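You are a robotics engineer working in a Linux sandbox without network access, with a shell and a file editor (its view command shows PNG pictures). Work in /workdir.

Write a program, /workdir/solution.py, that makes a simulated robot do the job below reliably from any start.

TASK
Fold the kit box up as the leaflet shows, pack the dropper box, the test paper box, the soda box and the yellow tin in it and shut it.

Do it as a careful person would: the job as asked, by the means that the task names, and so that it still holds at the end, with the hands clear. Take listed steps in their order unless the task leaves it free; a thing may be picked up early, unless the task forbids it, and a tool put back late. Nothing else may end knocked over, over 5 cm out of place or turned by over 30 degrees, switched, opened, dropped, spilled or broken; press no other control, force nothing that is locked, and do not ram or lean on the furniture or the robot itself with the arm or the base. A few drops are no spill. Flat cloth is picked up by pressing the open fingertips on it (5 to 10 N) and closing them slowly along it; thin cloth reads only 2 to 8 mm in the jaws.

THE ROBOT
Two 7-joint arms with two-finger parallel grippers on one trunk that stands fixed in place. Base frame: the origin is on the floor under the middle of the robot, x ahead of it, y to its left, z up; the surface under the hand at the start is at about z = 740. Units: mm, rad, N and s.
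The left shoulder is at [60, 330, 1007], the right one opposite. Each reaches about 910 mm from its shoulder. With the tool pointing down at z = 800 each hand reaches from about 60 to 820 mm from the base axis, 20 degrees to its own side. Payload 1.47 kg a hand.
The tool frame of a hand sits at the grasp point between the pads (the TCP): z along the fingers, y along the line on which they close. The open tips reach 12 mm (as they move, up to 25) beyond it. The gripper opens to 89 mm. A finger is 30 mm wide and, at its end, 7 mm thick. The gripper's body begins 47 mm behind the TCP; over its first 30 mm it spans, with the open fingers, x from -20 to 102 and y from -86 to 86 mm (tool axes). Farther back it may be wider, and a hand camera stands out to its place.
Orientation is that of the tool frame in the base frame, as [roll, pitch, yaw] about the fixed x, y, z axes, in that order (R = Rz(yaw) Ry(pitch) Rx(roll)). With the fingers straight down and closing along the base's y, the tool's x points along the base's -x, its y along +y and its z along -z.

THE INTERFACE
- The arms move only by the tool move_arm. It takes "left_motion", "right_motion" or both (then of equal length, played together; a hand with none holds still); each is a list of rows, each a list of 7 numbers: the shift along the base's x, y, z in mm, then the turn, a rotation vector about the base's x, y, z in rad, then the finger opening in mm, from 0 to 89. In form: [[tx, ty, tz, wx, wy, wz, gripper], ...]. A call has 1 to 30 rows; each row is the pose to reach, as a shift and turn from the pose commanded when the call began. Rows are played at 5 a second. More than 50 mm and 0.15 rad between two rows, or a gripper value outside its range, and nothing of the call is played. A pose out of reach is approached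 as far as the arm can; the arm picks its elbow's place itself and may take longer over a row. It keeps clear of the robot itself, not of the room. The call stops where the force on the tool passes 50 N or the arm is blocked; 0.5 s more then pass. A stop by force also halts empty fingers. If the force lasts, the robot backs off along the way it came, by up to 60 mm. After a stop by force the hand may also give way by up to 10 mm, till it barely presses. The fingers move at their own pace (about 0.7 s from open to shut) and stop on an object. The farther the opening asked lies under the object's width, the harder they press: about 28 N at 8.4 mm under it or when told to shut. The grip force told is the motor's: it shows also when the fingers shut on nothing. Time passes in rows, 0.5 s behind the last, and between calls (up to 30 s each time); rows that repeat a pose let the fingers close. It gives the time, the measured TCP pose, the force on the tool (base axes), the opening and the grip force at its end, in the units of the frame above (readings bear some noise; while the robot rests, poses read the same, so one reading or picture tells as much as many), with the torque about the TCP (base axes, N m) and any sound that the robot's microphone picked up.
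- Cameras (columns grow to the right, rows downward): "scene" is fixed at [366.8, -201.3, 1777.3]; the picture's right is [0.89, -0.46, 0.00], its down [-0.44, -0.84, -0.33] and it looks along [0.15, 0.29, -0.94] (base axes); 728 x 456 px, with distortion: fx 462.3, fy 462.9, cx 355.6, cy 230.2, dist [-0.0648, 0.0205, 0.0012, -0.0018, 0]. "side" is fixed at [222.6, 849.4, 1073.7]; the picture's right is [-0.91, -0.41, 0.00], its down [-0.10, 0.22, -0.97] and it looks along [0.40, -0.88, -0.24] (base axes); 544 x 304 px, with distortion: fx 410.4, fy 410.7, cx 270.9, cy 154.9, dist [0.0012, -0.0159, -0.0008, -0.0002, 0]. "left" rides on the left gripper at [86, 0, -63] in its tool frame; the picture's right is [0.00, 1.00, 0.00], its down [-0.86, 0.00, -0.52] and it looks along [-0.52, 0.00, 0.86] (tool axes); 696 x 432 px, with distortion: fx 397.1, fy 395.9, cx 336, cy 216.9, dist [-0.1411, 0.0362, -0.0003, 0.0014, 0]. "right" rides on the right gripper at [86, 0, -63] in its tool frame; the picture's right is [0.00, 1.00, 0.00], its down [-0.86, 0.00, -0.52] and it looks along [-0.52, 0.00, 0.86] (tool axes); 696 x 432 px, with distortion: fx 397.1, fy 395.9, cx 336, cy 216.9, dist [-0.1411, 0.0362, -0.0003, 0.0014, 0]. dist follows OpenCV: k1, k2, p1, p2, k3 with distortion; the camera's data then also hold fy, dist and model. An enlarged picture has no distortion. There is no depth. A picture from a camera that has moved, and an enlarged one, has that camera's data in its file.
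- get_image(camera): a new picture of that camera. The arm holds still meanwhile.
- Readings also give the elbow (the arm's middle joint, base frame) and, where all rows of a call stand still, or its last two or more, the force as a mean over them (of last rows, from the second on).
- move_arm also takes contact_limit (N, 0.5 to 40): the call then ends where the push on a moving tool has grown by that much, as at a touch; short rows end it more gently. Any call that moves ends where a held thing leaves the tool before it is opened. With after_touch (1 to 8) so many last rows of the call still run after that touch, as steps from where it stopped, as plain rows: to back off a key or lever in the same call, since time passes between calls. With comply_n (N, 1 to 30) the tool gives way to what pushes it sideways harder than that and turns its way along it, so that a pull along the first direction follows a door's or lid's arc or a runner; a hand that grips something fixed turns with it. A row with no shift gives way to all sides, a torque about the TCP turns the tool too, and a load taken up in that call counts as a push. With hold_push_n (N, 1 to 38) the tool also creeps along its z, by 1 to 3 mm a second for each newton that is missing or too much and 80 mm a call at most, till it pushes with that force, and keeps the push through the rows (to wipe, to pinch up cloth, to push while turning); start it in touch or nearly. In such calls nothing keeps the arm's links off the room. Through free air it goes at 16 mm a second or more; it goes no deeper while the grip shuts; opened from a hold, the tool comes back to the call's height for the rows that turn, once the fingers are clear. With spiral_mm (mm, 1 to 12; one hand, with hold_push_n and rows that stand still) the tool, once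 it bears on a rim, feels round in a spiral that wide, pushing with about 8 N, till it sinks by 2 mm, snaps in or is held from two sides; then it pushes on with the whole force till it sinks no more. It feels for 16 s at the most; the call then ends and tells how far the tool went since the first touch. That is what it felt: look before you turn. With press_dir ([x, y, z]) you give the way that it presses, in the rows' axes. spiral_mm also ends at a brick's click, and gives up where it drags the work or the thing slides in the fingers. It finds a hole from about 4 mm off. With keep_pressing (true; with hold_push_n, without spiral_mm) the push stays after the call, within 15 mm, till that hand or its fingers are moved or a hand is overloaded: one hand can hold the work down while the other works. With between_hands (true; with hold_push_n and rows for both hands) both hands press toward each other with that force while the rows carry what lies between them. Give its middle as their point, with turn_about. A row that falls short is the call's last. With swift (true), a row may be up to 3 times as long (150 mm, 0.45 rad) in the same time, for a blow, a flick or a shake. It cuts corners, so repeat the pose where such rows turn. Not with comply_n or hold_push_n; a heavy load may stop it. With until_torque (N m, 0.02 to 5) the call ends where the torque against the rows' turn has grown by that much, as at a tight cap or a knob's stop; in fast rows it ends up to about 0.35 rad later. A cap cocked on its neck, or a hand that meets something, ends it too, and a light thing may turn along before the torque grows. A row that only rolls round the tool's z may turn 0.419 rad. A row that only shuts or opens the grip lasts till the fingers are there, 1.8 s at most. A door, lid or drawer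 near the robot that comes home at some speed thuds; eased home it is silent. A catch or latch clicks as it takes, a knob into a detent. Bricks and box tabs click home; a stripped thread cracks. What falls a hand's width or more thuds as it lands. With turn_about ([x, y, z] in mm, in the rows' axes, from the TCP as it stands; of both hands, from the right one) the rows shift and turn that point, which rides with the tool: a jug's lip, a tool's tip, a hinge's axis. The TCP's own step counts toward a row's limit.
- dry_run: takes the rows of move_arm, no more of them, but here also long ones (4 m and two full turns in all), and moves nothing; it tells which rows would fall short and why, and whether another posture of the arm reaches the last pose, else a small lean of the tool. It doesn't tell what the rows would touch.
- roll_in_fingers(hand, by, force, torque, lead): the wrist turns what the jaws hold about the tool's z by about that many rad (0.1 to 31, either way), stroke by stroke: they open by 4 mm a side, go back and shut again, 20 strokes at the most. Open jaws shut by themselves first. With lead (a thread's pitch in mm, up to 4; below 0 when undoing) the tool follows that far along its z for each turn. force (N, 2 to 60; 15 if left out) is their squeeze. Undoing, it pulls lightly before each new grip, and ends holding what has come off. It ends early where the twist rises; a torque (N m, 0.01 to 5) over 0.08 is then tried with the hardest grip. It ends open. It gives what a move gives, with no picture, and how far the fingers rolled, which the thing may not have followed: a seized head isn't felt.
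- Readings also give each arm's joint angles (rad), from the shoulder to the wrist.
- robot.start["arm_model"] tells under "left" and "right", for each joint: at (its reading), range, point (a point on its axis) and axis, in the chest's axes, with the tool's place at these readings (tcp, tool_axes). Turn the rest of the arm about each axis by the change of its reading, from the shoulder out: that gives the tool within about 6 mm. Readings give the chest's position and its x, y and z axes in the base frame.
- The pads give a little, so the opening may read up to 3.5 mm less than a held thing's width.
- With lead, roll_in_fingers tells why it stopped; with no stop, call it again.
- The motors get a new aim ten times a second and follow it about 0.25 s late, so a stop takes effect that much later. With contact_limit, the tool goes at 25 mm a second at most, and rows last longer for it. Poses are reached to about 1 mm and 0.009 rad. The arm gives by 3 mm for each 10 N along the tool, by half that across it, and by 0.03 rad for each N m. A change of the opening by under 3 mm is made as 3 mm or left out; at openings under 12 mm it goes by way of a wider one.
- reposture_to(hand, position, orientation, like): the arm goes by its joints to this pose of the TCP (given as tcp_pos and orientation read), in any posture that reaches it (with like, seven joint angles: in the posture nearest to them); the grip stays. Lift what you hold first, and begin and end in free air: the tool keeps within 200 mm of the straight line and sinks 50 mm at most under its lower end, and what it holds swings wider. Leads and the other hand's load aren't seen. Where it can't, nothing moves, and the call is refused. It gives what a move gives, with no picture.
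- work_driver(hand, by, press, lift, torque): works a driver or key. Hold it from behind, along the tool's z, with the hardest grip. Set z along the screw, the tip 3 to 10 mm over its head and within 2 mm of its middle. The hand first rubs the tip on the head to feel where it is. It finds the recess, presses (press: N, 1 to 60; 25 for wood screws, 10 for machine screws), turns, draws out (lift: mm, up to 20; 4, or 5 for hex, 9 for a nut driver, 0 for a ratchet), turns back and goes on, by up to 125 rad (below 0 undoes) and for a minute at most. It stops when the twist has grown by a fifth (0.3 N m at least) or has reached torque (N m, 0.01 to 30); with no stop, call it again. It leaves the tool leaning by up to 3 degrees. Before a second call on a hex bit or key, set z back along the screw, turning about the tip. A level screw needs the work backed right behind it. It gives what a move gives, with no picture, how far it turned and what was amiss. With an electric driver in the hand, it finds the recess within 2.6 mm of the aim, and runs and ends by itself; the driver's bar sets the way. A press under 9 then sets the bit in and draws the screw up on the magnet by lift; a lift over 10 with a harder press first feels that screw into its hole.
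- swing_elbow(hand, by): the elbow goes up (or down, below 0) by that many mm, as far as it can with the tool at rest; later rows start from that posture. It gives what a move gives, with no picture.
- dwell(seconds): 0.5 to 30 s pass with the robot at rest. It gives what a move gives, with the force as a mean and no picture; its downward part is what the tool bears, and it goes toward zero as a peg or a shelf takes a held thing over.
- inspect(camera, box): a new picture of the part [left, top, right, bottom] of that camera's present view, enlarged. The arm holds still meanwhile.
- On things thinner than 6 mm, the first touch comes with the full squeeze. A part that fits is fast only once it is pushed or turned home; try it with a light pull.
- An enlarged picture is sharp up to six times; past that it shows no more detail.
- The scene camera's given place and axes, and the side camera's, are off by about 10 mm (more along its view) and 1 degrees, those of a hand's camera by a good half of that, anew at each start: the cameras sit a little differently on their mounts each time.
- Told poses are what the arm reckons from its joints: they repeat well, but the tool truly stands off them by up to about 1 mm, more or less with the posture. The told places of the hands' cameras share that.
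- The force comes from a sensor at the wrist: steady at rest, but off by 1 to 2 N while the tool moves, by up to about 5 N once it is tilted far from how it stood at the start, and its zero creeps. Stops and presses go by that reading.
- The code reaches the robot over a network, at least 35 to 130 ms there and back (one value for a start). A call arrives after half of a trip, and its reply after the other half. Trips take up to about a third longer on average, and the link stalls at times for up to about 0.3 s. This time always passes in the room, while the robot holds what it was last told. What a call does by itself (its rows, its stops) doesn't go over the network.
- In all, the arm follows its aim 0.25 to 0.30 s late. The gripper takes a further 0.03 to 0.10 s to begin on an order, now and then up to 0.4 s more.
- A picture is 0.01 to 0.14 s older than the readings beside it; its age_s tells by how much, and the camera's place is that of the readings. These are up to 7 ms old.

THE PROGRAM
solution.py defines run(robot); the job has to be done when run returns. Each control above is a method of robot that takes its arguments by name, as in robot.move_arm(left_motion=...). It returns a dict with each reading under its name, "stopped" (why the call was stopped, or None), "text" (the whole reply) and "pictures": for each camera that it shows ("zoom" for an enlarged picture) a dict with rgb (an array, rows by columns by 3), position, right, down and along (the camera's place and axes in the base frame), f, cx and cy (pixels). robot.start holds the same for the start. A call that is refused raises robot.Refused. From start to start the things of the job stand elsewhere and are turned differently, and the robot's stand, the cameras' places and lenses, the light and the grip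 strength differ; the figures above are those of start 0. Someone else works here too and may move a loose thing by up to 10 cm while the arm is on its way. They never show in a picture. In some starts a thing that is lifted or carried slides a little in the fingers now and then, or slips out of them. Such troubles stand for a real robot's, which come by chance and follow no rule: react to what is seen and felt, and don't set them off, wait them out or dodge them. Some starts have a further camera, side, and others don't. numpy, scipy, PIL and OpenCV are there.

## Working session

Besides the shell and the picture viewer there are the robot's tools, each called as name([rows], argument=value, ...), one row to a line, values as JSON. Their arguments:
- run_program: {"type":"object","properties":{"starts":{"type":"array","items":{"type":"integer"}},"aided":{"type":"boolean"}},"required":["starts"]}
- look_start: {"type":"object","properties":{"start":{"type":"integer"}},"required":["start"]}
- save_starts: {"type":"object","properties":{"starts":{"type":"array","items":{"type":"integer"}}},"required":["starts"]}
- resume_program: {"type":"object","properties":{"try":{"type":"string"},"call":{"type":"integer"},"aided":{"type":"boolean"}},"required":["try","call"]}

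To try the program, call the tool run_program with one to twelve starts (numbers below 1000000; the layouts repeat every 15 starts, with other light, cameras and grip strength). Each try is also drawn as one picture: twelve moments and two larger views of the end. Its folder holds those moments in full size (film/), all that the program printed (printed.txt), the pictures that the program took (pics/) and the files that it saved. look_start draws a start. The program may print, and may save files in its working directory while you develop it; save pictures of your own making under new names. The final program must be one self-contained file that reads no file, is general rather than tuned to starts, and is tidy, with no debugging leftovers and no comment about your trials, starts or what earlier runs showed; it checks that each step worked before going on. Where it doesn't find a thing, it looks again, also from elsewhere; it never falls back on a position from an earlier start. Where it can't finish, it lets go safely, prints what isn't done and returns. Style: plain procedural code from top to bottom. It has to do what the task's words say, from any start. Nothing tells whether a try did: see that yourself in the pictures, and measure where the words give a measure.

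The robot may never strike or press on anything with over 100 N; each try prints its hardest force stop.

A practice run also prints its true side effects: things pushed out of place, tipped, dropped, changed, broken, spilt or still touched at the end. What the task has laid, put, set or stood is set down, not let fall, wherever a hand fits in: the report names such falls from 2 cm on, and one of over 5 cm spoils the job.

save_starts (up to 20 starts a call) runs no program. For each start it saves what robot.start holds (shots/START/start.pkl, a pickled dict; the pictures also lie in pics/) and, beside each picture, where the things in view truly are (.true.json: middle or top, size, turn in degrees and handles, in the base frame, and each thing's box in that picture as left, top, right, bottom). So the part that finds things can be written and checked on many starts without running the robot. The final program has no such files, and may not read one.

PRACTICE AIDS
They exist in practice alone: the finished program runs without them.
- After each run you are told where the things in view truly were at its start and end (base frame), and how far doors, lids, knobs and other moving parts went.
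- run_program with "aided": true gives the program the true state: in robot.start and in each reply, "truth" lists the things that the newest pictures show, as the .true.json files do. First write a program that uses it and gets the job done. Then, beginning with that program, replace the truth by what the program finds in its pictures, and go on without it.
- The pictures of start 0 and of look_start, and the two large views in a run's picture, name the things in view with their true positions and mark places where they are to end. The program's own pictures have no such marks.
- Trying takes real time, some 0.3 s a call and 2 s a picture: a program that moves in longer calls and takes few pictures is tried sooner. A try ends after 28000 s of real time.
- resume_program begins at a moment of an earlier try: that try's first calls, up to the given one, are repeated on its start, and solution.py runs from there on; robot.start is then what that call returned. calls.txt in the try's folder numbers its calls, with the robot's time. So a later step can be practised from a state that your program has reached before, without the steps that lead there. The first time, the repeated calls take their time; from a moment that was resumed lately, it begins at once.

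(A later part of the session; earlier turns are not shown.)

View /workdir/v/out.png

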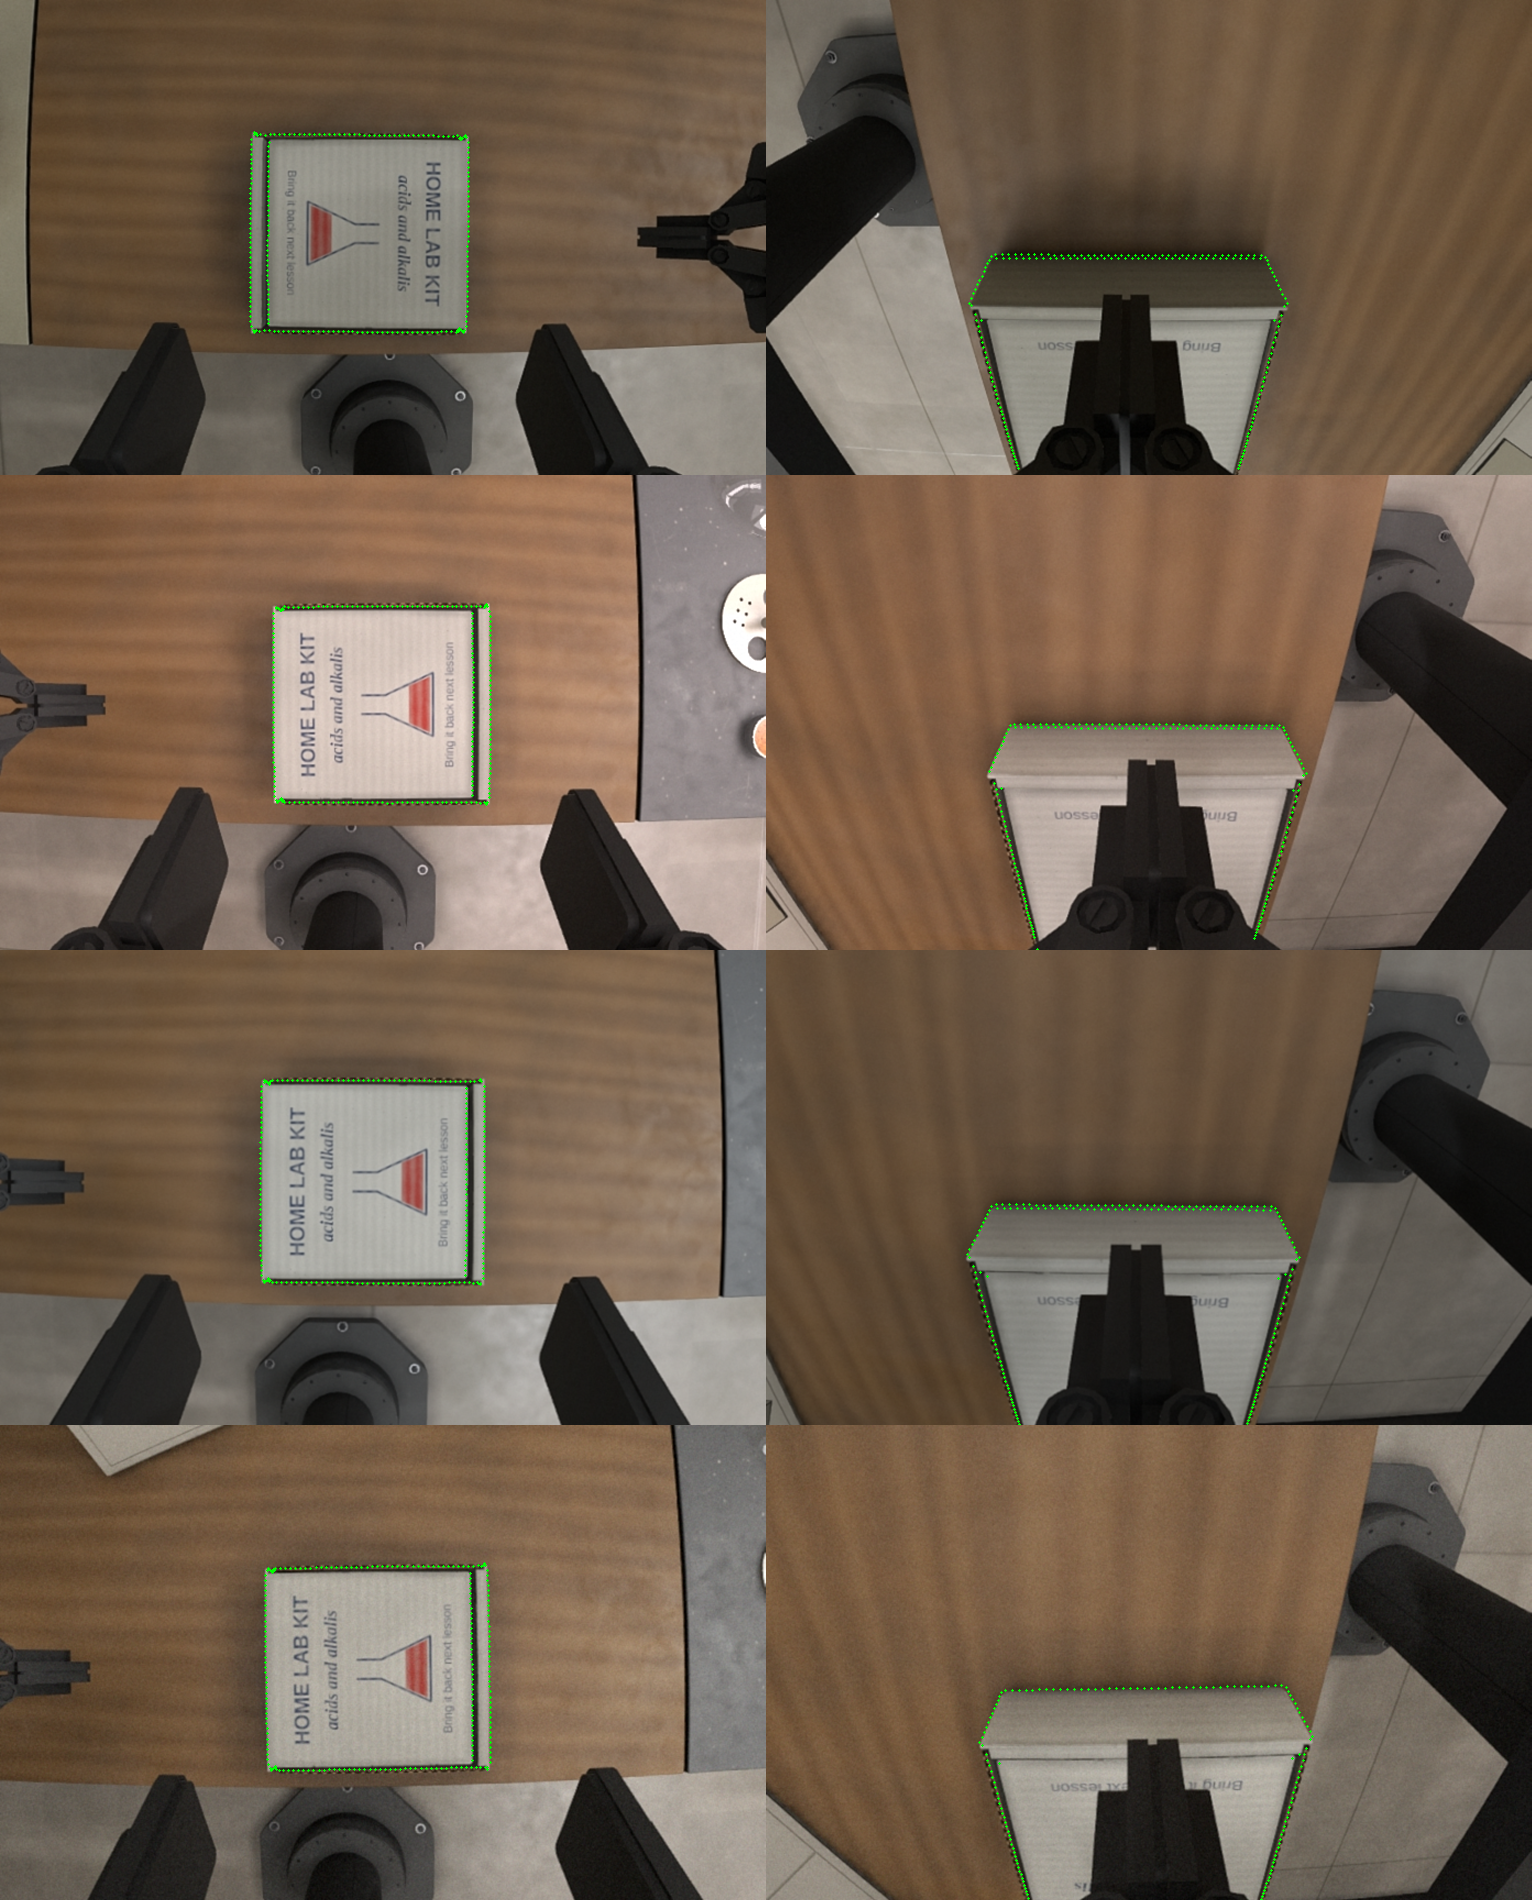

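```bash
cd /workdir/runs; for d in 040_start* 042_start*; do echo "== $d"; awk '/^==/{st=$2} /lift -?[0-9]/{printf "%s:%s", st, $0; getline; getline; print " |" $0}' $d/log.txt | sed -E 's/ +/ /g; s/\[ /[/g; s/ \]/]/g; s/lift //; s/#[0-9]+ lifted \[[^]]*\]//' | grep -E '^(11|12):' | cut -c1-150; done
```

```text
== 040_start1
11: 1.2 [37. 1.1] [34.2 10.] [14.4 14.2] [-16.9 5.3] [0.6 0.9 -0.3] | further l[19.1 245.4 10.3] F[0.4 0.7 -0.6] w52.5
11: 1.4 [37. 1.5] [34.7 10.5] [30. 20.7] [21.2 31.] [10.3 1.9 3.5] | #299 SHORT left 7.6 [0.2 0.4 -0.3]
12: -3.6 [37.3 -5.7] [36.3 2.7] [31.6 11.3] [23.3 21.8] [-10.3 3.9 2.7] |  wing-=34
== 040_start12
11: 0.8 [35.6 1.1] [32.3 9.7] [16.6 14.6] [-15.3 4.8] [-0.6 -0.4 0.3] | further l[21.4 244.7 11.] F[-0.3 -0.2 0.2] w52.1
11: 0.3 [35.5 0.5] [33.2 9.5] [27.6 19.3] [18.5 29.6] [8.7 1.5 4.1] | #360 SHORT left 10.0 [-0.4 -0.2 0.]
12: -2.6 [37.8 -4.3] [37.4 3.7] [32.8 12.2] [24.6 23.8] [-9.8 1.3 2.] |  wing-=34
== 040_start13
11: 1.7 [37.5 1.6] [34.3 10.3] [18.5 16.2] [-11.5 6.7] [0.2 -0.1 -0.6] | further r[25.5 245.3 12.7] F[0.2 -0.3 -0.7] w52.1
11: 1.6 [37.8 1.9] [35.2 11.3] [23.7 17.6] [-5.5 9.2] [0.4 -0.3 0.] | further r[31.2 245.3 15.5] F[0.2 -0.6 -0.4] w52.1
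12: -3.0 [37.2 -5.] [36.3 3.1] [31.8 11.2] [23. 22.4] [-10.1 2.6 2.4] |  wing-=35
== 040_start2
11: 1.0 [36.8 1.1] [33.9 9.8] [13.7 13.7] [-17.7 4.] [-0.4 -0. -0.2] | further r[18.5 244.9 10.2] F[-0.3 -0.4 0.3] w52.4
11: 1.0 [37.6 1.8] [35.1 10.7] [22.6 16.5] [-8.1 7.4] [-0.3 -0.6 0.2] | further r[27.4 245.6 12.9] F[-0.1 -0.6 0.2] w52.0
12: -4.1 [36.6 -6.5] [35.8 1.9] [31.1 10.3] [22.7 21.1] [-10.3 1.5 2.8] |  wing-=34
== 040_start3
11: 0.0 [36.3 0.7] [33.4 9.3] [28.1 19.7] [19.4 29.8] [9.8 1.8 4.4] | #277 SHORT left 8.42 [0. 0. 0.4]
12: -2.9 [38.4 -5.4] [37.7 3.3] [33.3 11.5] [24.9 22.4] [-10.4 2.7 2.4] |  wing-=34
== 040_start4
11: 1.1 [37.3 0.5] [34.9 9.4] [29.9 19.5] [21.2 30.] [9.8 2.3 3.7] | #294 SHORT right 5.99 [0.5 0.5 -0.1]
12: -3.8 [37.6 -6.] [36.2 1.5] [32.3 10.3] [23.7 21.7] [-9.5 3.1 2.4] |  wing-=34
== 040_start7
11: 0.8 [36.6 0.6] [33.9 9.5] [20.1 15.3] [-8.6 7.7] [-0.1 -0.1 0.7] | further r[28.8 244.9 13.8] F[-0.1 -0. 0.7] w52.0
11: 0.7 [37.5 0.] [34.8 10.] [29.8 20.] [20.8 29.8] [8.9 1.5 5.2] | #371 SHORT right 6.18 [-0.3 0.1 0.9]
12: -2.9 [37.1 -4.3] [35.4 4.5] [31.6 12.5] [23.5 23.2] [-9.9 2.5 2.7] |  wing-=34
== 040_start9
11: 0.5 [36. 0.5] [33.7 9.5] [29. 19.3] [19.5 30.4] [9.3 1.8 3.5] | #282 SHORT left 8.44 [-0.1 -0.3 0.2]
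12: -4.6 [36.3 -6.9] [35.4 0.6] [31.4 8.4] [22.4 20.7] [-10.3 2.1 2.6] |  wing-=33
== 042_start0
11: 1.0 [36.3 1.9] [27.3 22.] [19. 30.9] [9.2 1.9 4.2] | #289 SHORT right 10.04 [-0.6 -0.1 0.1]
12: -4.2 [40.6 -5.8] [36.3 11.] [22.4 22.8] [-0.5 -0.1 0.1] |  wing-=3
12: 0.9 [44.2 0.5] [28.3 20.2] [15.8 24.6] [-0.7 -0.3 0.] | further r[-53.7 244.9 33.3] F[-0.8 -0.4 0.] w51.8
== 042_start10
== 042_start11
11: 0.5 [36.6 1.7] [28.3 22.3] [19.8 31.1] [9.6 2.4 4.] | #307 SHORT right 8.33 [-0.2 0.1 -0.6]
12: -2.9 [40.4 -4.4] [30. 17.1] [16.3 21.3] [-0.3 0.3 -0.6] | further r[-54.6 245. 30.3] F[-0.2 0.1 -0.7] w52.0
12: -3.0 [41.2 -4.6] [26.3 16.9] [13. 20.5] [-0.1 0.1 -0.4] | further r[-50.3 244.9 29.5] F[0.1 -0.1 -0.8] w52.0
12: -2.8 [41.6 -4.2] [27.8 16.7] [14.1 21.] [-0.2 0.1 -0.3] | further r[-51.6 244.8 30.5] F[-0.2 0.2 -0.6] w52.0
12: -1.2 [46.6 -1.6] [30.3 19.6] [16.4 23.1] [0. 0. -0.7] | further r[-54.4 244.6 32.1] F[-0. 0.2 -0.3] w52.0
12: 1.0 [37.8 0.7] [32.4 18.3] [24.6 26.9] [-7.9 0.3 0.7] |  wing-=36
== 042_start14
11: 0.1 [35.9 0.7] [21.9 17.5] [0.2 16.] [-0.1 0.3 -0.1] | further r[37. 244.7 22.3] F[-0. 0.4 -0.1] w51.6
12: -3.3 [38.5 -4.7] [28.5 16.1] [14.2 20.9] [-0.2 0.4 -0.4] | further r[-52.1 245.2 28.9] F[-0.1 0.4 -0.5] w52.0
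12: 0.1 [42.2 -0.4] [26. 19.6] [12.2 23.4] [-0. 0.3 -0.5] | further r[-50.7 244.9 31.8] F[-0.1 0.3 -0.7] w51.6
12: 0.1 [44.3 -0.8] [29. 19.1] [15. 23.7] [-0. 0.4 -0.5] | further r[-53. 244.7 31.9] F[0.1 0.3 -0.5] w52.0
12: 0.0 [44.7 -0.9] [29.5 18.8] [16.1 23.2] [-0. 0.8 -0.3] | further r[-53.4 244. 32.3] F[-0.1 0.6 -0.5] w52.4
12: 0.1 [41.4 0.1] [26.8 19.4] [13.3 23.4] [-0. 0.5 -0.2] | further r[-50.9 244.6 32.1] F[0.3 0.5 -0.2] w52.4
12: -2.0 [45.9 -2.2] [30. 18.5] [16.9 22.8] [-0. 0.6 -0.3] | further r[-54.8 245.3 30.8] F[-0. 0.3 -0.3] w51.6
== 042_start16
11: 1.1 [36.1 1.5] [21.5 18.9] [0.2 16.3] [0.1 -0.5 -0.3] | further l[37.7 245. 23.2] F[0.2 -0.9 -0.9] w52.5
12: -2.8 [37.3 -4.3] [32.4 14.1] [24.6 24.2] [-8.6 1.1 1.1] |  wing-=34
== 042_start17
11: 1.1 [36.5 1.1] [22.1 18.8] [0.4 17.3] [0.1 0.3 0.] | further r[36.4 245.1 22.6] F[0.3 0.2 0.] w52.0
12: -0.5 [43.9 -1.1] [26.4 18.6] [12.5 22.1] [0.1 0. 0.3] | further r[-49.5 244.6 30.6] F[0.1 0.3 0.4] w52.0
12: -1.6 [43.8 -3.] [27.3 17.6] [13.1 21.5] [0.4 0.3 -0.1] | further r[-50.5 245.4 29.7] F[0.2 -0.1 0.] w52.0
12: -0.2 [43.5 -0.7] [25.8 19.4] [12.4 22.9] [0.5 0.1 0.] | further r[-48.9 245.1 31.4] F[0.1 0.3 0.] w52.4
12: 0.5 [44.4 -1.] [26.7 19.6] [12.5 23.2] [0.3 0.4 -0.1] | further r[-50.1 245.3 32.] F[0.4 -0.1 0.1] w52.0
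12: 0.5 [44.1 -0.9] [26.3 19.2] [12.3 23.2] [0. 0. -0.4] | further r[-49.3 245.3 31.7] F[-0. 0.2 -0.1] w51.7
12: -0.2 [43.8 -1.1] [26.7 19.1] [12.7 23.4] [-0.1 0.2 -0.3] | further r[-50.2 245.1 31.6] F[0.3 0.2 0.1] w52.4
== 042_start22
11: -0.0 [36.1 0.3] [20.7 17.8] [-2. 16.1] [-0.2 -0.1 0.1] | further r[33.8 245.7 21.] F[-0.1 -0.2 0.] w52.4
12: -3.2 [37.4 -4.6] [31.9 13.7] [24.6 22.8] [-9.3 3. 1.3] |  wing-=33
== 042_start27
11: -0.1 [35.7 0.3] [21.5 18.] [-0.4 16.6] [-0.2 0.4 0.7] | further l[36.1 245.1 22.] F[-0.2 0.5 0.4] w52.4
12: -3.5 [37.3 -6.2] [32.9 12.2] [25.2 22.5] [-9.5 1.5 2.3] |  wing-=33
== 042_start3
11: 0.3 [36.6 0.4] [21.7 17.9] [0.1 15.8] [-0.2 -0.4 0.3] | further l[36.8 244.9 22.1] F[-0.2 -0.2 0.1] w51.5
12: -3.2 [38. -5.4] [32.9 13.2] [25.2 22.7] [-8.8 1.2 1.6] |  wing-=33
== 042_start5
11: 1.4 [36.1 1.9] [21.4 18.9] [-0.9 17.6] [0.1 0.1 0.6] | further r[35.9 244.8 23.3] F[0.1 0.2 0.7] w52.0
11: 1.3 [35.8 2.] [27.4 22.4] [19.3 31.] [9.6 2.2 4.8] | #294 SHORT right 9.78 [-0. 0.6 0.3]
12: -3.2 [38. -4.4] [33.4 14.] [26.4 23.4] [-9.4 1.1 2.] |  wing-=33
== 042_start6
11: 0.8 [35.1 1.6] [26.8 22.2] [18.3 31.4] [9.3 2.4 4.1] | #387 SHORT right 11.12 [-0.2 0.6 -0.2]
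12: 0.5 [43.7 0.4] [29. 20.1] [14.6 24.5] [-0.1 0.7 -0.3] | further r[-51.9 245.2 32.8] F[-0.1 0.5 -0.3] w52.4
12: 0.4 [43.7 0.4] [28.8 19.9] [14.6 24.4] [-0.3 0.7 -0.3] | further r[-52.5 245.3 32.8] F[-0.1 0.6 -0.4] w52.4
12: 0.8 [36.6 2.8] [20.8 19.4] [6.6 23.8] [-0.2 0.8 -0.5] | further r[-44.2 244.6 31.6] F[-0.3 0.5 -0.6] w52.0
12: 0.8 [38.1 0.8] [27.9 21.4] [13. 24.8] [-0.2 0.7 -0.3] | further r[-50.1 245.2 33.4] F[-0.1 0.6 -0.4] w52.0
12: 1.2 [38.5 0.5] [28.2 21.2] [14.2 25.] [-0.3 0.6 -0.3] | further r[-51.8 245.9 34.1] F[-0.4 0.7 -0.5] w52.4
12: 1.0 [38. 0.7] [27.5 21.2] [13. 25.1] [-0.2 0.6 -0.3] | further r[-50.4 245.8 33.8] F[-0. 0.5 -0.2] w52.0
== 042_start8
11: 0.9 [36.3 1.5] [19.9 18.6] [-3.2 16.1] [-0.5 0.1 0.] | further r[33.2 245.6 21.9] F[0. -0.2 0.] w52.0
11: 0.7 [36.1 1.7] [28.1 21.7] [19.2 31.4] [9.5 1.6 4.5] | #310 SHORT right 8.74 [-0.2 0.1 0.]
12: -3.0 [38. -4.1] [32.8 15.1] [25.6 24.6] [-8.8 -0.6 1.3] |  wing-=34
```

```bash
cd /workdir/dev; sed -n '/^def lift_edge/,/^def fold_over/p' bak040/fold.py; grep -v SHORT ../runs/042_start6/log.txt | sed -n '1,200p' | cut -c1-170 | grep -E '^==|#[0-9]+ \[|hold|lifted' | head -90
```

```text
def lift_edge(hand, hinge, d, length, heading, push):
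    """Pushes the pad against a flat panel's edge and takes it up. Gives the hinge as felt, and the finger's lowest level."""
    pose = lambda s, z: finger(hinge, d, s, z, heading)
    move({hand: [pose(length + 6, HIGH), pose(length + 6, 7)]}, rest=2)
    feel_down(hand, 10, 2)
    low = finger_place(hand, hinge, d)[1]
    if low > 2.6:
        raise Trouble('the finger lands on something beside the card')
    sink = 0.7 + 2.2 * max(d[0], 0)
    move({hand: [pose(length + 6, low - 0.7), pose(length + 1, low - 0.7), pose(length - 6, low - sink)]}, step=3, rest=1)
    for a in (0, 15, 30, 48):
        c, s = cs(a)
        inward = -way(*d * cs(max(a - 8, 0))[0], cs(max(a - 8, 0))[1])
        move({hand: [pose(length * c - 6, low + length * s - sink + 0.7 * (a > 0))]}, step=3, rest=1 if a else 3,
             hold_push_n=push, keep_pressing=True, press_dir=inward.tolist())
        if a == 0:
            felt = finger_place(hand, hinge, d)[0] - length
        D.lift(a, low, finger_place(hand, hinge, d), force(hand))
    move({hand: [shifted(hand, way(*-d * 0.33, 0.12) * length)]}, step=3, rest=2)
    D.log('further', hand)
    move({hand: [shifted(hand, way(*d * 55))]}, step=12, rest=1)
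    rebase(hand)
    D.show('lifted')
    return hinge + d * np.clip(felt, -3, 3), low


def fold_over(hand, hinge, d, length, heading, start, end, push):
== 1 #0 t=0 survey
== 2 #9 t=24 bringing the blank into reach [511.  81. 180.]
== 3 #70 t=184 folding a side ('side', 1)
   #74 [511.3  78.2 180.2] sc504 2s | err [0.2 0.  0.1] 
   hold floor rear r[ 2.8 33.5  8.8] F[-8.4  6.5 27.6] w0.0
   #82 [513.7  79.8 180.3] sc480 4s side+=-1 | err [ 0.  -0.2  0.2] 
   #93 lifted [510.6  80.4 181.8] 
   #102 [511.7  80.2 181.9] sc473 3s side+=-2 | err [ 0.6 -0.2  0.1] 
   #113 lifted [509.   80.6 183.1] side+=34
   #122 [509.1  80.8 183. ] sc411 3s side+=80 | err [-0.4  0.3 -0.2] side+=79
== 4 #122 t=298 folding a side ('side', -1)
   #126 [509.5  80.8 183.1] sc420 4s side-=-2 | err [-0.2  0.3 -0.1] 
   #137 lifted [511.1  80.4 182.6] side-=33
   #146 [512.3  80.4 182.8] sc446 2s side-=81 | err [0.9 0.1 0.5] side-=80
== 5 #146 t=347 folding a back ear ('back ear', -1)
   #152 [509.9  78.4 182.4] sc712 1s | err [ 0.7 -0.8  0.2] 
   hold floor front l[  2.4 -35.7   9. ] F[-9.9 -3.3 27. ] w0.0
   #160 [511.3  78.6 182.2] sc505 2s back ea-=-3 | err [ 0.8  0.3 -0.1] 
   #168 [512.3  77.6 182.2] sc572 2s back ea-=90 | err [ 0.3 -0.6 -0. ] side-=76 back ea-=87
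== 6 #168 t=388 folding a back ear ('back ear', 1)
   #172 [512.7  78.  182.2] sc599 2s back ea+=-2 | err [ 0.4 -0.   0. ] 
   #180 [512.1  78.4 182.5] sc655 2s back ea+=87 | err [-0.4  0.7  0.2] side+=76 back ea+=86
== 7 #180 t=413 folding a front ear ('front ear', -1)
   #186 [511.9  79.  182.8] sc499 2s | err [0.9 0.5 0.2] 
   hold floor rear r[ 2.5 33.   8.7] F[-8.3  6.2 27.3] w0.0
   #194 [514.7  81.  182.7] sc470 5s front e-=-3 | err [-0.1 -0.4  0.2] 
   #202 [516.3  82.  183. ] sc509 2s front e-=87 | err [0.7 0.3 0.1] front e-=86
== 8 #202 t=458 folding a front ear ('front ear', 1)
   #206 [516.5  82.2 183. ] sc459 3s front e+=-3 | err [0.8 0.5 0.2] 
   #214 [516.1  81.8 182.9] sc519 3s front e+=86 | err [-0.1 -0.4  0.2] front e+=86
== 9 #214 t=484 raising the front wall
   #221 [516.3  82.8 182.9] sc1174 10s front w=0 wall to=0 | err [-0.1  0.5  0. ] 
   #232 lifted [516.6  81.7 182.9] wall to=20 inner w=3
   #245 [516.7  82.8 182.9] sc402 9s | err [-1.3  2.2 -0.3] front w=41 wall to=35
   hold floor rear r[ 2.  34.4  8.6] F[-8.9  6.4 27.4] w0.0
   #256 [517.1  84.4 183.5] sc942 16s front w=40 wall to=7 | err [-4.1  1.   0.3] 
== 10 #256 t=574 locking the front wall
   #263 [521.7  86.6 183.3] sc1006 21s front w=41 wall to=6 | err [-0.3  3.   0.1] 
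   #296 [522.7  85.2 183.7] sc892 11s front w=90 wall to=98 | err [ 0.1 -0.2 -0.1] 
   #302 [519.3  80.8 183.7] sc726 2s | err [ 0.4 -0.8 -0.2] front w=51 wall to=51 inner w=60 side+=83 front e+=85 side-=83 front e-=85
   hold front wall l[  0.8 -76.8  52.2] F[-6.9 -0.8 21.4] w0.0
   #316 [519.7  81.6 184. ] sc1144 16s front w=49 wall to=58 | err [ 1.  -0.1  0.1] front e+=88 front e-=88
   #320 [519.7  81.  184. ] sc367 2s | err [ 0.9 -0.7  0.2] 
   hold floor rear r[ 2.7 33.5  8.8] F[-9.1  6.2 27. ] w0.0
   #353 [523.7  85.4 184.2] sc1106 17s front w=91 wall to=88 | err [-0.3  0.4  0. ] wall to=76 inner w=102
   #359 [519.9  81.8 184.2] sc721 2s | err [ 0.4 -0.3  0. ] 
   hold front wall l[  0.4 -76.5  52.4] F[-7.7 -0.7 21.2] w0.0
== 11 #366 t=809 folding a wing ('wing', 1)
   #370 [519.9  81.8 184.2] sc733 1s | err [ 0.1 -0.3 -0. ] wall to=86 inner w=92 side+=89 side-=89
   hold lid l[  1.7 176.9   9.4] F[-7.1 -7.2 27.8] w0.0
   #378 [521.9  79.2 184.2] sc666 3s wing+=0 | err [ 0.2 -0.8 -0. ] 
   #389 lifted [523.9  80.1 182.9] wing+=35
   #398 [523.7  79.2 183. ] sc594 2s wing+=92 | err [-0.6 -0.9  0.1] wing+=92
== 12 #398 t=863 folding a wing ('wing', -1)
   #402 [524.1  79.2 182.8] sc598 2s wing-=-1 | err [-0.2 -0.9 -0. ] 
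   #413 lifted [524.2  80.1 182.9] 
   #422 [524.1  79.2 182.8] sc603 2s wing-=0 | err [ 0.2 -1.  -0. ] 
   #433 lifted [523.6  80.1 182.8] 
   #442 [523.5  79.6 182.8] sc606 2s wing-=0 | err [-0.1 -0.5  0. ] 
   #453 lifted [523.4  80.1 182.8] 
   #462 [520.1  80.2 184.6] sc594 3s wing-=0 | err [ 0.1 -0.5 -0.1] 
   #473 lifted [519.8  80.6 184.7] 
   #482 [519.1  79.8 185. ] sc614 2s wing-=0 | err [ 0.1 -0.7 -0. ] 
   #493 lifted [518.8  80.3 185. ] 
   #502 [518.3  79.2 185. ] sc604 2s wing-=-1 | err [ 0.1 -1.1 -0.1] 
   #513 lifted [518.   80.3 185.2] 
```

```bash
cd /workdir/runs; cut -c1-170 042_start10/log.txt | head -70; for d in 042_start*; do echo -n "$d: "; awk '/^==/{st=$2} /lift -?[0-9]/{printf "%s:%s; ", st, $2}' $d/log.txt; echo; done
```

```text
== 1 #0 t=0 survey
   survey 0 0.58 0.98 [-3.4  6.6 -2.6  0.4 -0.1  0.2] [ 3.2  4.7 -9.9  0.5  0.4  0.3]
   survey 1 0.64 0.98 [-3.4  6.7 -2.6  0.4 -0.1  0.2] [ 3.2  4.5 -9.8  0.6  0.3  0.3]
== 2 #6 t=20 bringing the blank into reach [611.  73. 180.]
   stock 705 [630.6  80.  175.8] [630.6  80.5 175.6]
   arrange [630.6  80.  175.8] [611.  73. 180.]
   see dropper box right 64 0.93 [ 568.  -315.1] err [1.  0.9] 0
   grip dropper box 29.4 6.0 [0. 0.] 3.2
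   park dropper box [   6.7  568.  -316.     0. ]
   route 50 [-33. 400.]
   put dropper box True [-33.1 400.    5. ] 6.0 29.4
   stock 706 [630.4  80.1 175.8] [630.6  80.5 175.6]
   arrange [630.4  80.1 175.8] [611.  73. 180.]
   stock 673 [614.8  71.6 179.5] [614.6  72.2 179.4]
   arrange [614.8  71.6 179.5] [611.  73. 180.]
== 3 #38 t=101 folding a side ('side', 1)
   #42 [614.8  74.  179.5] sc447 1s | err [0.2 2.  0. ] 
   hold floor rear r[ 4.2 33.2  9.1] F[-7.2  3.5 26.3] w0.0
   #50 [618.8  75.6 179.5] sc406 4s side+=-1 | err [0.3 1.9 0.1] 
   #52 SHORT left 91.48 [ 0.3 -0.2 -0.2]
folding a side: the finger lands on something beside the card
   #54 SHORT right 21.9 [ 0.5 -0.7 -0.9]
   #57 SHORT left 14.18 [ 0.1 -0.1  1.1]
   #63 [617.2  74.2 179.6] sc429 2s | err [1.  2.1 0.4] 
   hold floor rear r[ 3.8 34.4  9.4] F[-8.6  4.3 26.6] w0.0
   #71 [620.6  75.8 179.5] sc406 3s side+=-1 | err [0.4 1.9 0.2] 
   #73 SHORT left 92.01 [-0.  -0.1  0.1]
folding a side: the finger lands on something beside the card
   #75 SHORT right 23.4 [ 0.6 -0.5 -1.1]
   #78 SHORT left 17.37 [ 0.4 -0.   0.4]
   #84 [618.6  74.8 179.5] sc436 1s | err [0.9 2.2 0.2] 
   hold floor rear r[ 4.4 32.8  8.9] F[-7.3  3.5 27.2] w0.0
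   #92 [622.6  76.  179.7] sc407 6s side+=-2 | err [0.9 1.6 0.3] 
   #94 SHORT left 92.94 [ 0.2 -0.4  0.3]
folding a side: the finger lands on something beside the card
   #96 SHORT right 22.7 [ 0.7 -0.6 -1. ]
   #99 SHORT left 16.38 [ 0.2 -0.2  0.8]
   #105 [620.6  75.  179.5] sc441 3s | err [1.  1.9 0.1] 
   hold floor rear r[ 4.3 32.9  9.4] F[-9.1  4.4 28. ] w0.0
   #113 [624.6  76.6 179.7] sc412 5s side+=-2 | err [0.5 1.4 0.3] 
   #115 SHORT left 93.03 [ 0.1 -0.3  0.6]
folding a side: the finger lands on something beside the card
   #117 SHORT right 24.73 [ 0.5 -0.9 -1.1]
   #120 SHORT left 24.9 [ 0.3 -0.   0.4]
   #126 [622.6  75.6 179.7] sc442 2s | err [1.4 2.  0.4] 
   hold floor rear r[ 3.2 33.6  9.2] F[-8.5  4.1 25.9] w0.0
   #134 [625.6  76.8 179.5] sc405 4s side+=-2 | err [0.4 1.3 0.1] 
   #136 SHORT left 93.81 [ 0.3 -0.2  0.3]
folding a side: the finger lands on something beside the card
   #138 SHORT right 23.41 [ 0.7 -0.5 -1.1]
   #147 [624.4  76.  179.7] sc441 1s | err [1.2 1.9 0.4] 
   hold floor rear r[ 3.8 33.4  9.3] F[-8.4  4.2 25.8] w0.0
   #155 [627.8  78.  179.6] sc413 4s side+=-2 | err [0.6 1.8 0.3] 
   #157 SHORT left 93.92 [-0.  -0.2  0.2]
folding a side: the finger lands on something beside the card
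   #159 SHORT right 24.2 [ 0.1 -0.5 -1.1]
   #162 SHORT left 16.24 [ 0.3 -0.3  0.6]
Not done: folding a side did not work.
   #168 SHORT left 85.44 [ 0.6 -0.   0.1]
   #173 end [624.4  74.6 179.4] 
042_start0: 3:1.5; 4:-2.7; 9:1.1; 11:1.0; 12:-4.2; 12:0.9; 13:0.9; 
042_start10: 
042_start11: 3:0.9; 4:-4.0; 9:0.6; 11:0.5; 12:-2.9; 12:-3.0; 12:-2.8; 12:-1.2; 12:1.0; 13:0.4; 
042_start14: 3:0.7; 4:-3.9; 9:0.5; 11:0.1; 12:-3.3; 12:0.1; 12:0.1; 12:0.0; 12:0.1; 12:-2.0; 
042_start16: 3:0.2; 4:-2.4; 9:0.4; 11:1.1; 12:-2.8; 13:0.5; 
042_start17: 3:0.4; 3:0.3; 4:-3.3; 9:0.6; 11:1.1; 12:-0.5; 12:-1.6; 12:-0.2; 12:0.5; 12:0.5; 12:-0.2; 
042_start22: 3:1.5; 4:-3.2; 9:1.4; 11:-0.0; 12:-3.2; 13:0.6; 
042_start27: 3:0.6; 4:-3.0; 9:1.0; 11:-0.1; 12:-3.5; 13:0.5; 
042_start3: 3:0.9; 4:-3.4; 9:0.5; 11:0.3; 12:-3.2; 13:0.0; 
042_start5: 3:0.7; 4:-3.6; 9:1.0; 11:1.4; 11:1.3; 12:-3.2; 13:1.1; 
042_start6: 3:0.6; 3:0.5; 4:-3.2; 9:0.5; 11:0.8; 12:0.5; 12:0.4; 12:0.8; 12:0.8; 12:1.2; 12:1.0; 
042_start8: 3:1.2; 4:-3.9; 9:0.9; 11:0.9; 11:0.7; 12:-3.0; 13:1.0; 
```

```bash
cd /workdir/runs; sed -n '/^== 15/,$p' 042_start11/log.txt | cut -c1-200; tail -12 042_start11/printed.txt | cut -c1-250; tail -8 042_start11/calls.txt | cut -c1-400
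```

```text
== 15 #474 t=980 packing
   #480 [567.6  75.1 183.9] sc702 2s | err [ 0.4 -0.9 -0.1] 
   see dropper box right 94 0.93 [ 501.9 -375.4] err [-0.1  0.6] 0
   grip dropper box 29.6 6.0 [-0.  0.] 52.7
   route 72 [150. 340.] [150.  40.] [-25.  35.]
   put dropper box True [-25.1  35.5   8.7] 6.0 29.6
   #501 [567.2  75.5 184.1] sc725 1s | err [-0.  -0.5  0. ] 
   see dropper box top 0 0.98 [544.4  38.5] err [-0.6  0.5] 0
   see yellow tin left 0 0.91 [759.3 277. ] err [0.3 0. ] -71
   grip yellow tin 45.6 5.0 [0. 0.] 0.0
   route 73 [44. 35.]
   put yellow tin False [44.7 36.   6.8] 5.0 45.6
   #519 [567.6  75.5 183.9] sc711 1s | err [ 0.4 -0.5 -0.1] 
   see dropper box top 0 0.97 [544.7  38.5] err [-0.3  0.5] 0
   see yellow tin top 0 0.95 [614.3  42.6] err [0.3 0.6] -75
   see test paper box left 0 0.97 [543.5 324. ] err [-0.5  1. ] 0
   grip test paper box 35.2 5.0 [0. 0.] 0.0
   route 73 [-33. -22.]
   put test paper box True [-32.8 -21.    6.6] 5.0 35.2
   #537 [567.6  75.1 183.9] sc720 1s | err [-0.2 -0.7 -0.1] 
   see dropper box top 0 0.97 [544.9  37.9] err [-0.1 -0.1] 0
   see test paper box top 0 0.98 [533.8  93.8] err [ 0.8 -0.2] 1
   see yellow tin top 0 0.94 [614.6  42. ] err [0.6 0. ] -75
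   see soda box right 92 0.92 [ 773.5 -343.9] err [-0.5  1.1] 0
   grip soda box 38.0 6.0 [-0.  0.] 5.35
   route 72 [150.  40.] [ 35. -22.]
   #548 SHORT right 161.54 [-0.   0.4 -0.9]
   #549 SHORT right 153.89 [-0.4 -0.1 -1.1]
   #550 SHORT right 65.93 [-0.3  0.4 -0.8]
    touched = move({hand: [pose(grip['low'] - 4, along)]}, step=2.5, contact_limit=4)
  File "solution.py", line 156, in move
    note(S['robot'].move_arm(**motion, **options))
         ~~~~~~~~~~~~~~~~~~~^^^^^^^^^^^^^^^^^^^^^
  File "solution.py", line 1458, in f
    r=getattr(s.r,k)(**kw); D.n+=1; D.note(r); return r
           ~~~~~~~~~~~~^^
Refused: row 1 steps farther than a row can; nothing moved
543 1107.5 s move_arm
544 1109.5 s move_arm
545 1111.0 s move_arm
546 1112.0 s move_arm
547 1113.2 s move_arm
548 1116.3 s move_arm
549 1117.2 s move_arm
550 1118.8 s move_arm
```

```bash
cd /workdir/runs; sed -n '/^== 14/,$p' 042_start0/log.txt | cut -c1-200 | head -70; ls 042_start0 042_start0/film; ls 042_start0/pics | wc -l
```

```text
== 14 #368 t=746 raising the back wall
   #369 SHORT left 19.61 [-0.5 -0.3 -0.6]
   #374 [518.   82.6 184.8] sc773 1s | err [-0.1  0.1  0.1] 
   hold front wall l[  0.8 -76.2  51.2] F[-6.5 -2.8 22.6] w0.0
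   #382 [518.   82.  184.8] sc725 2s back wa=0 | err [-0.  -0.4  0.1] 
   flap r[ -0.1 297.1  21.5] F[ 0.7 -0.1 -0.2] w2.9
   up r[ -0.9  42.6 227.9] F[1.4 0.4 0.1] w3.2
   #387 up [517.4  81.  183.6] back wa=90 lid=12 flap=8
   #394 [519.4  81.6 184.6] sc449 3s back wa=40 | err [-0.   1.2  0.2] back wa=40 lid=0 flap=50
   #395 SHORT left 14.91 [-0.7 -0.2 -1.2]
== 15 #396 t=804 packing
   #402 [517.4  82.2 184.2] sc753 2s | err [-0.6 -0.4 -0.5] back wa=37
   see dropper box right 26 0.93 [ 558.4 -311. ] err [0.4 1. ] -1
   grip dropper box 20.8 6.0 [0. 0.] 1.2
packing: the dropper box is not in the jaws
   #419 [517.8  82.2 184.2] sc747 1s | err [-0.2 -0.4 -0.5] 
   see dropper box right 24 0.92 [ 543.8 -226. ] err [ 0.8 -1. ] -1
   see dropper box right 10 0.94 [ 542.3 -224. ] err [-0.7  1. ] 1
   see dropper box above 0 0.96 [ 543.4 -223.4] err [0.4 1.6] 1
   nudge True [  3.2 306.8  19.9] [-11.9 -10.7] [85. 30. 20.]
   #439 [516.4  97.8 184.5] sc642 2s | err [-0.2 -1.2  0.3] back wa=33
   see dropper box right 12 0.94 [ 529.3 -236.3] err [0.3 0.7] 1
   grip dropper box 29.4 6.0 [0. 0.] 0.6
   route 72 [150. 340.] [150.  40.] [-25.  35.]
   put dropper box True [-25.3  33.9  47.3] 6.0 29.4
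   put dropper box True [-21.7  33.2  47.6] 6.0 29.4
   put dropper box True [-24.4  33.   47.7] 6.0 29.4
   #465 [516.4  97.8 184.5] sc204 2s | err [ -1.  -44.5   1.4] back wa=35 side-=91
   #465 MISREAD [ -1.  -44.5   1.4]
packing: the box is not seen where it was
   #471 [516.4  97.8 184.5] sc198 1s | err [ -1.  -44.5   1.4] 
   #471 MISREAD [ -1.  -44.5   1.4]
packing: the box is not seen where it was
   #477 [516.4  97.8 184.5] sc192 1s | err [ -1.  -44.5   1.4] 
   #477 MISREAD [ -1.  -44.5   1.4]
packing: the box is not seen where it was
   #483 [516.4  97.8 184.5] sc202 1s | err [ -1.  -44.5   1.4] 
   #483 MISREAD [ -1.  -44.5   1.4]
packing: the box is not seen where it was
   #489 [516.4  97.8 184.5] sc201 2s | err [ -1.  -44.5   1.4] 
   #489 MISREAD [ -1.  -44.5   1.4]
packing: the box is not seen where it was
   #495 [516.4  97.8 184.5] sc194 2s | err [ -1.  -44.5   1.4] 
   #495 MISREAD [ -1.  -44.5   1.4]
packing: the box is not seen where it was
   #501 [516.4  97.8 184.5] sc199 2s | err [ -1.  -44.5   1.4] 
   #501 MISREAD [ -1.  -44.5   1.4]
packing: the box is not seen where it was
   #507 [516.4  97.8 184.5] sc193 2s | err [ -1.  -44.5   1.4] 
   #507 MISREAD [ -1.  -44.5   1.4]
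packing: the box is not seen where it was
   #513 [516.4  97.8 184.5] sc200 2s | err [ -1.  -44.5   1.4] 
   #513 MISREAD [ -1.  -44.5   1.4]
packing: the box is not seen where it was
   #519 [516.4  97.8 184.5] sc207 2s | err [ -1.  -44.5   1.4] 
   #519 MISREAD [ -1.  -44.5   1.4]
packing: the box is not seen where it was
   #525 [516.4  97.8 184.5] sc201 2s | err [ -1.  -44.5   1.4] 
   #525 MISREAD [ -1.  -44.5   1.4]
packing: the box is not seen where it was
   #531 [516.4  97.8 184.5] sc192 2s | err [ -1.  -44.5   1.4] 
   #531 MISREAD [ -1.  -44.5   1.4]
packing: the box is not seen where it was
   #537 [516.4  97.8 184.5] sc197 2s | err [ -1.  -44.5   1.4] 
   #537 MISREAD [ -1.  -44.5   1.4]
packing: the box is not seen where it was
Not done: packing did not work.
   #545 end [517.1 142.4 183.2] 
042_start0:
calls.txt
chart.png
errs.pkl
film
film.png
log.txt
looks.pkl
pics
printed.txt
solution.py
state_1.pkl
state_10.pkl
state_11.pkl
state_12.pkl
state_13.pkl
state_14.pkl
state_15.pkl
state_2.pkl
state_3.pkl
state_4.pkl
state_5.pkl
state_6.pkl
state_7.pkl
state_8.pkl
state_9.pkl

042_start0/film:
00_0s.png
01_129s.png
02_273s.png
03_500s.png
04_546s.png
05_666s.png
06_755s.png
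07_842s.png
08_944s.png
09_969s.png
10_995s.png
11_1017s.png
404
```

```bash
cd /workdir/runs/042_start0; sed -n '400,470p' calls.txt | awk '{printf "%s:%s:%s  ", $1,$2,$4}'; echo; sed -n '/^== 15/,$p' log.txt | grep SHORT | head; ls pics | sed -n '1,4p'; ls pics | grep png | awk -F_ '{print $1"_"$2}' | sed -n '/^1[23]/p' | tr '\n' ' '; cat ../../dev/mont.py
```

```text
400:810.2:get_image  401:812.0:get_image  402:812.0:get_image  403:813.5:move_arm  404:816.7:move_arm  405:821.0:move_arm  406:821.0:get_image  407:822.8:move_arm  408:824.4:move_arm  409:827.2:move_arm  410:828.6:move_arm  411:830.0:move_arm  412:831.7:move_arm  413:833.1:move_arm  414:834.6:move_arm  415:838.0:move_arm  416:841.0:move_arm  417:841.1:get_image  418:842.5:get_image  419:842.5:get_image  420:844.0:move_arm  421:847.2:move_arm  422:851.5:move_arm  423:851.5:get_image  424:853.3:move_arm  425:855.1:move_arm  426:855.1:get_image  427:857.7:move_arm  428:857.8:get_image  429:860.3:move_arm  430:866.9:move_arm  431:873.0:move_arm  432:876.2:move_arm  433:877.6:move_arm  434:879.2:move_arm  435:882.4:move_arm  436:885.5:move_arm  437:885.5:get_image  438:887.9:get_image  439:888.0:get_image  440:889.4:move_arm  441:892.7:move_arm  442:896.1:move_arm  443:896.2:get_image  444:897.4:move_arm  445:898.8:move_arm  446:901.0:move_arm  447:903.1:move_arm  448:905.0:move_arm  449:906.1:move_arm  450:907.3:move_arm  451:912.4:move_arm  452:913.6:move_arm  453:914.8:move_arm  454:916.0:move_arm  455:917.1:move_arm  456:918.3:move_arm  457:919.5:move_arm  458:921.1:move_arm  459:922.3:move_arm  460:923.9:move_arm  461:927.9:move_arm  462:931.0:move_arm  463:931.0:get_image  464:932.6:get_image  465:932.6:get_image  466:934.1:move_arm  467:935.5:move_arm  468:936.9:move_arm  469:937.0:get_image  470:938.5:get_image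  
000_left.json
000_left.png
000_right.json
000_right.png
126_left.png 127_scene.png 128_side.png 132_right.png 133_scene.png 134_side.png import sys,glob,os
from PIL import Image, ImageDraw
# usage: mont.py out cols width files...   (files relative to the last run folder unless they exist)
out,cols,w=sys.argv[1],int(sys.argv[2]),int(sys.argv[3])
d=os.environ.get('RUN') or sorted(glob.glob('/workdir/runs/*'))[-1]
fs=[]
for a in sys.argv[4:]:
    g=sorted(glob.glob(a)) or sorted(glob.glob(d+'/'+a)) or sorted(glob.glob(d+'/'+a+'.png'))
    fs+=[x for x in g if x.endswith('.png')]
ims=[Image.open(f).convert('RGB') for f in fs]
ims=[i.resize((w,int(i.height*w/i.width)),Image.LANCZOS) for i in ims]
h=max(i.height for i in ims); rows=(len(ims)+cols-1)//cols
W=Image.new('RGB',(w*cols,h*rows)); D=ImageDraw.Draw(W)
for k,(i,f) in enumerate(zip(ims,fs)):
    W.paste(i,(w*(k%cols),h*(k//cols))); D.text((w*(k%cols)+3,h*(k//cols)+2),'/'.join(f.split('/')[-2:])[:-4],fill=(255,255,0))
W.save('/workdir/v/'+out+'.png'); print(d,len(fs),W.size)
```

```bash
cd /workdir/runs/042_start0; ls pics | grep png | grep -E '^4[2-6]' | tr '\n' ' '; RUN=$PWD python3 ../../dev/mont.py out 3 620 pics/423_right pics/438_scene pics/439_side pics/443_right pics/463_left pics/464_scene pics/465_side film/08_944s
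```

```text
420_side.png 426_left.png 427_scene.png 428_side.png 432_right.png 443_left.png 444_scene.png 445_side.png 449_right.png 452_right.png 454_right.png 463_left.png 464_scene.png 465_side.png 469_right.png /workdir/runs/042_start0 4 (1860, 776)
```

View /workdir/v/out.png

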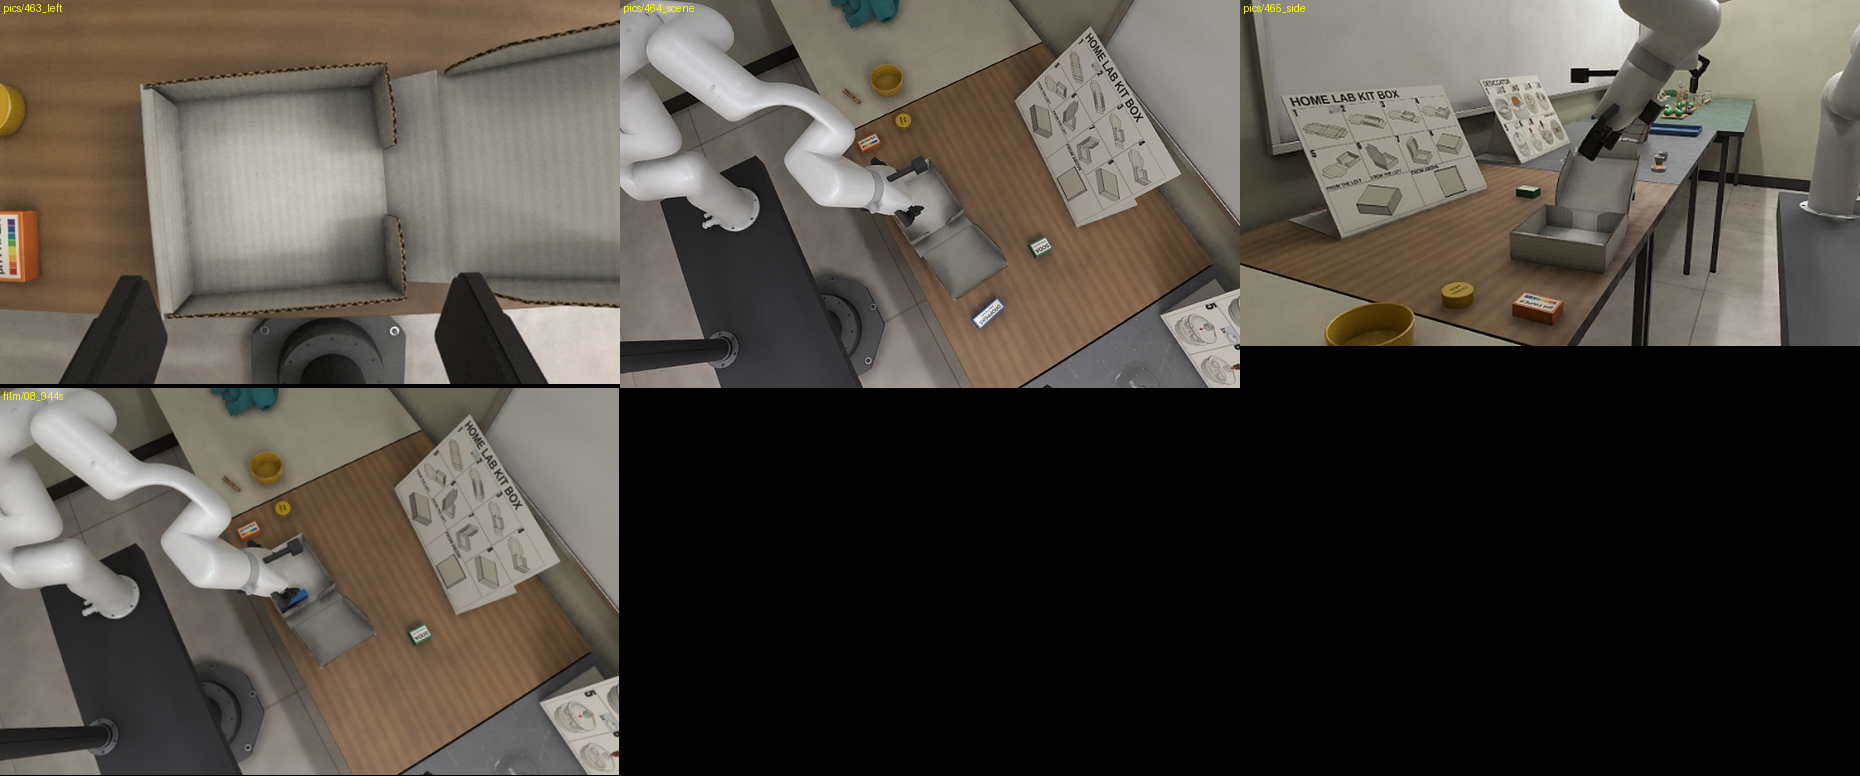

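```bash
cd /workdir/runs/042_start0; ls pics | grep png | grep -E '^4[6-9]' | tr '\n' ' '; RUN=$PWD python3 ../../dev/mont.py out 2 800 pics/454_right pics/469_right pics/489_left pics/490_scene
```

```text
463_left.png 464_scene.png 465_side.png 469_right.png 489_left.png 490_scene.png 491_side.png 495_left.png 496_scene.png 497_side.png /workdir/runs/042_start0 4 (1600, 1002)
```

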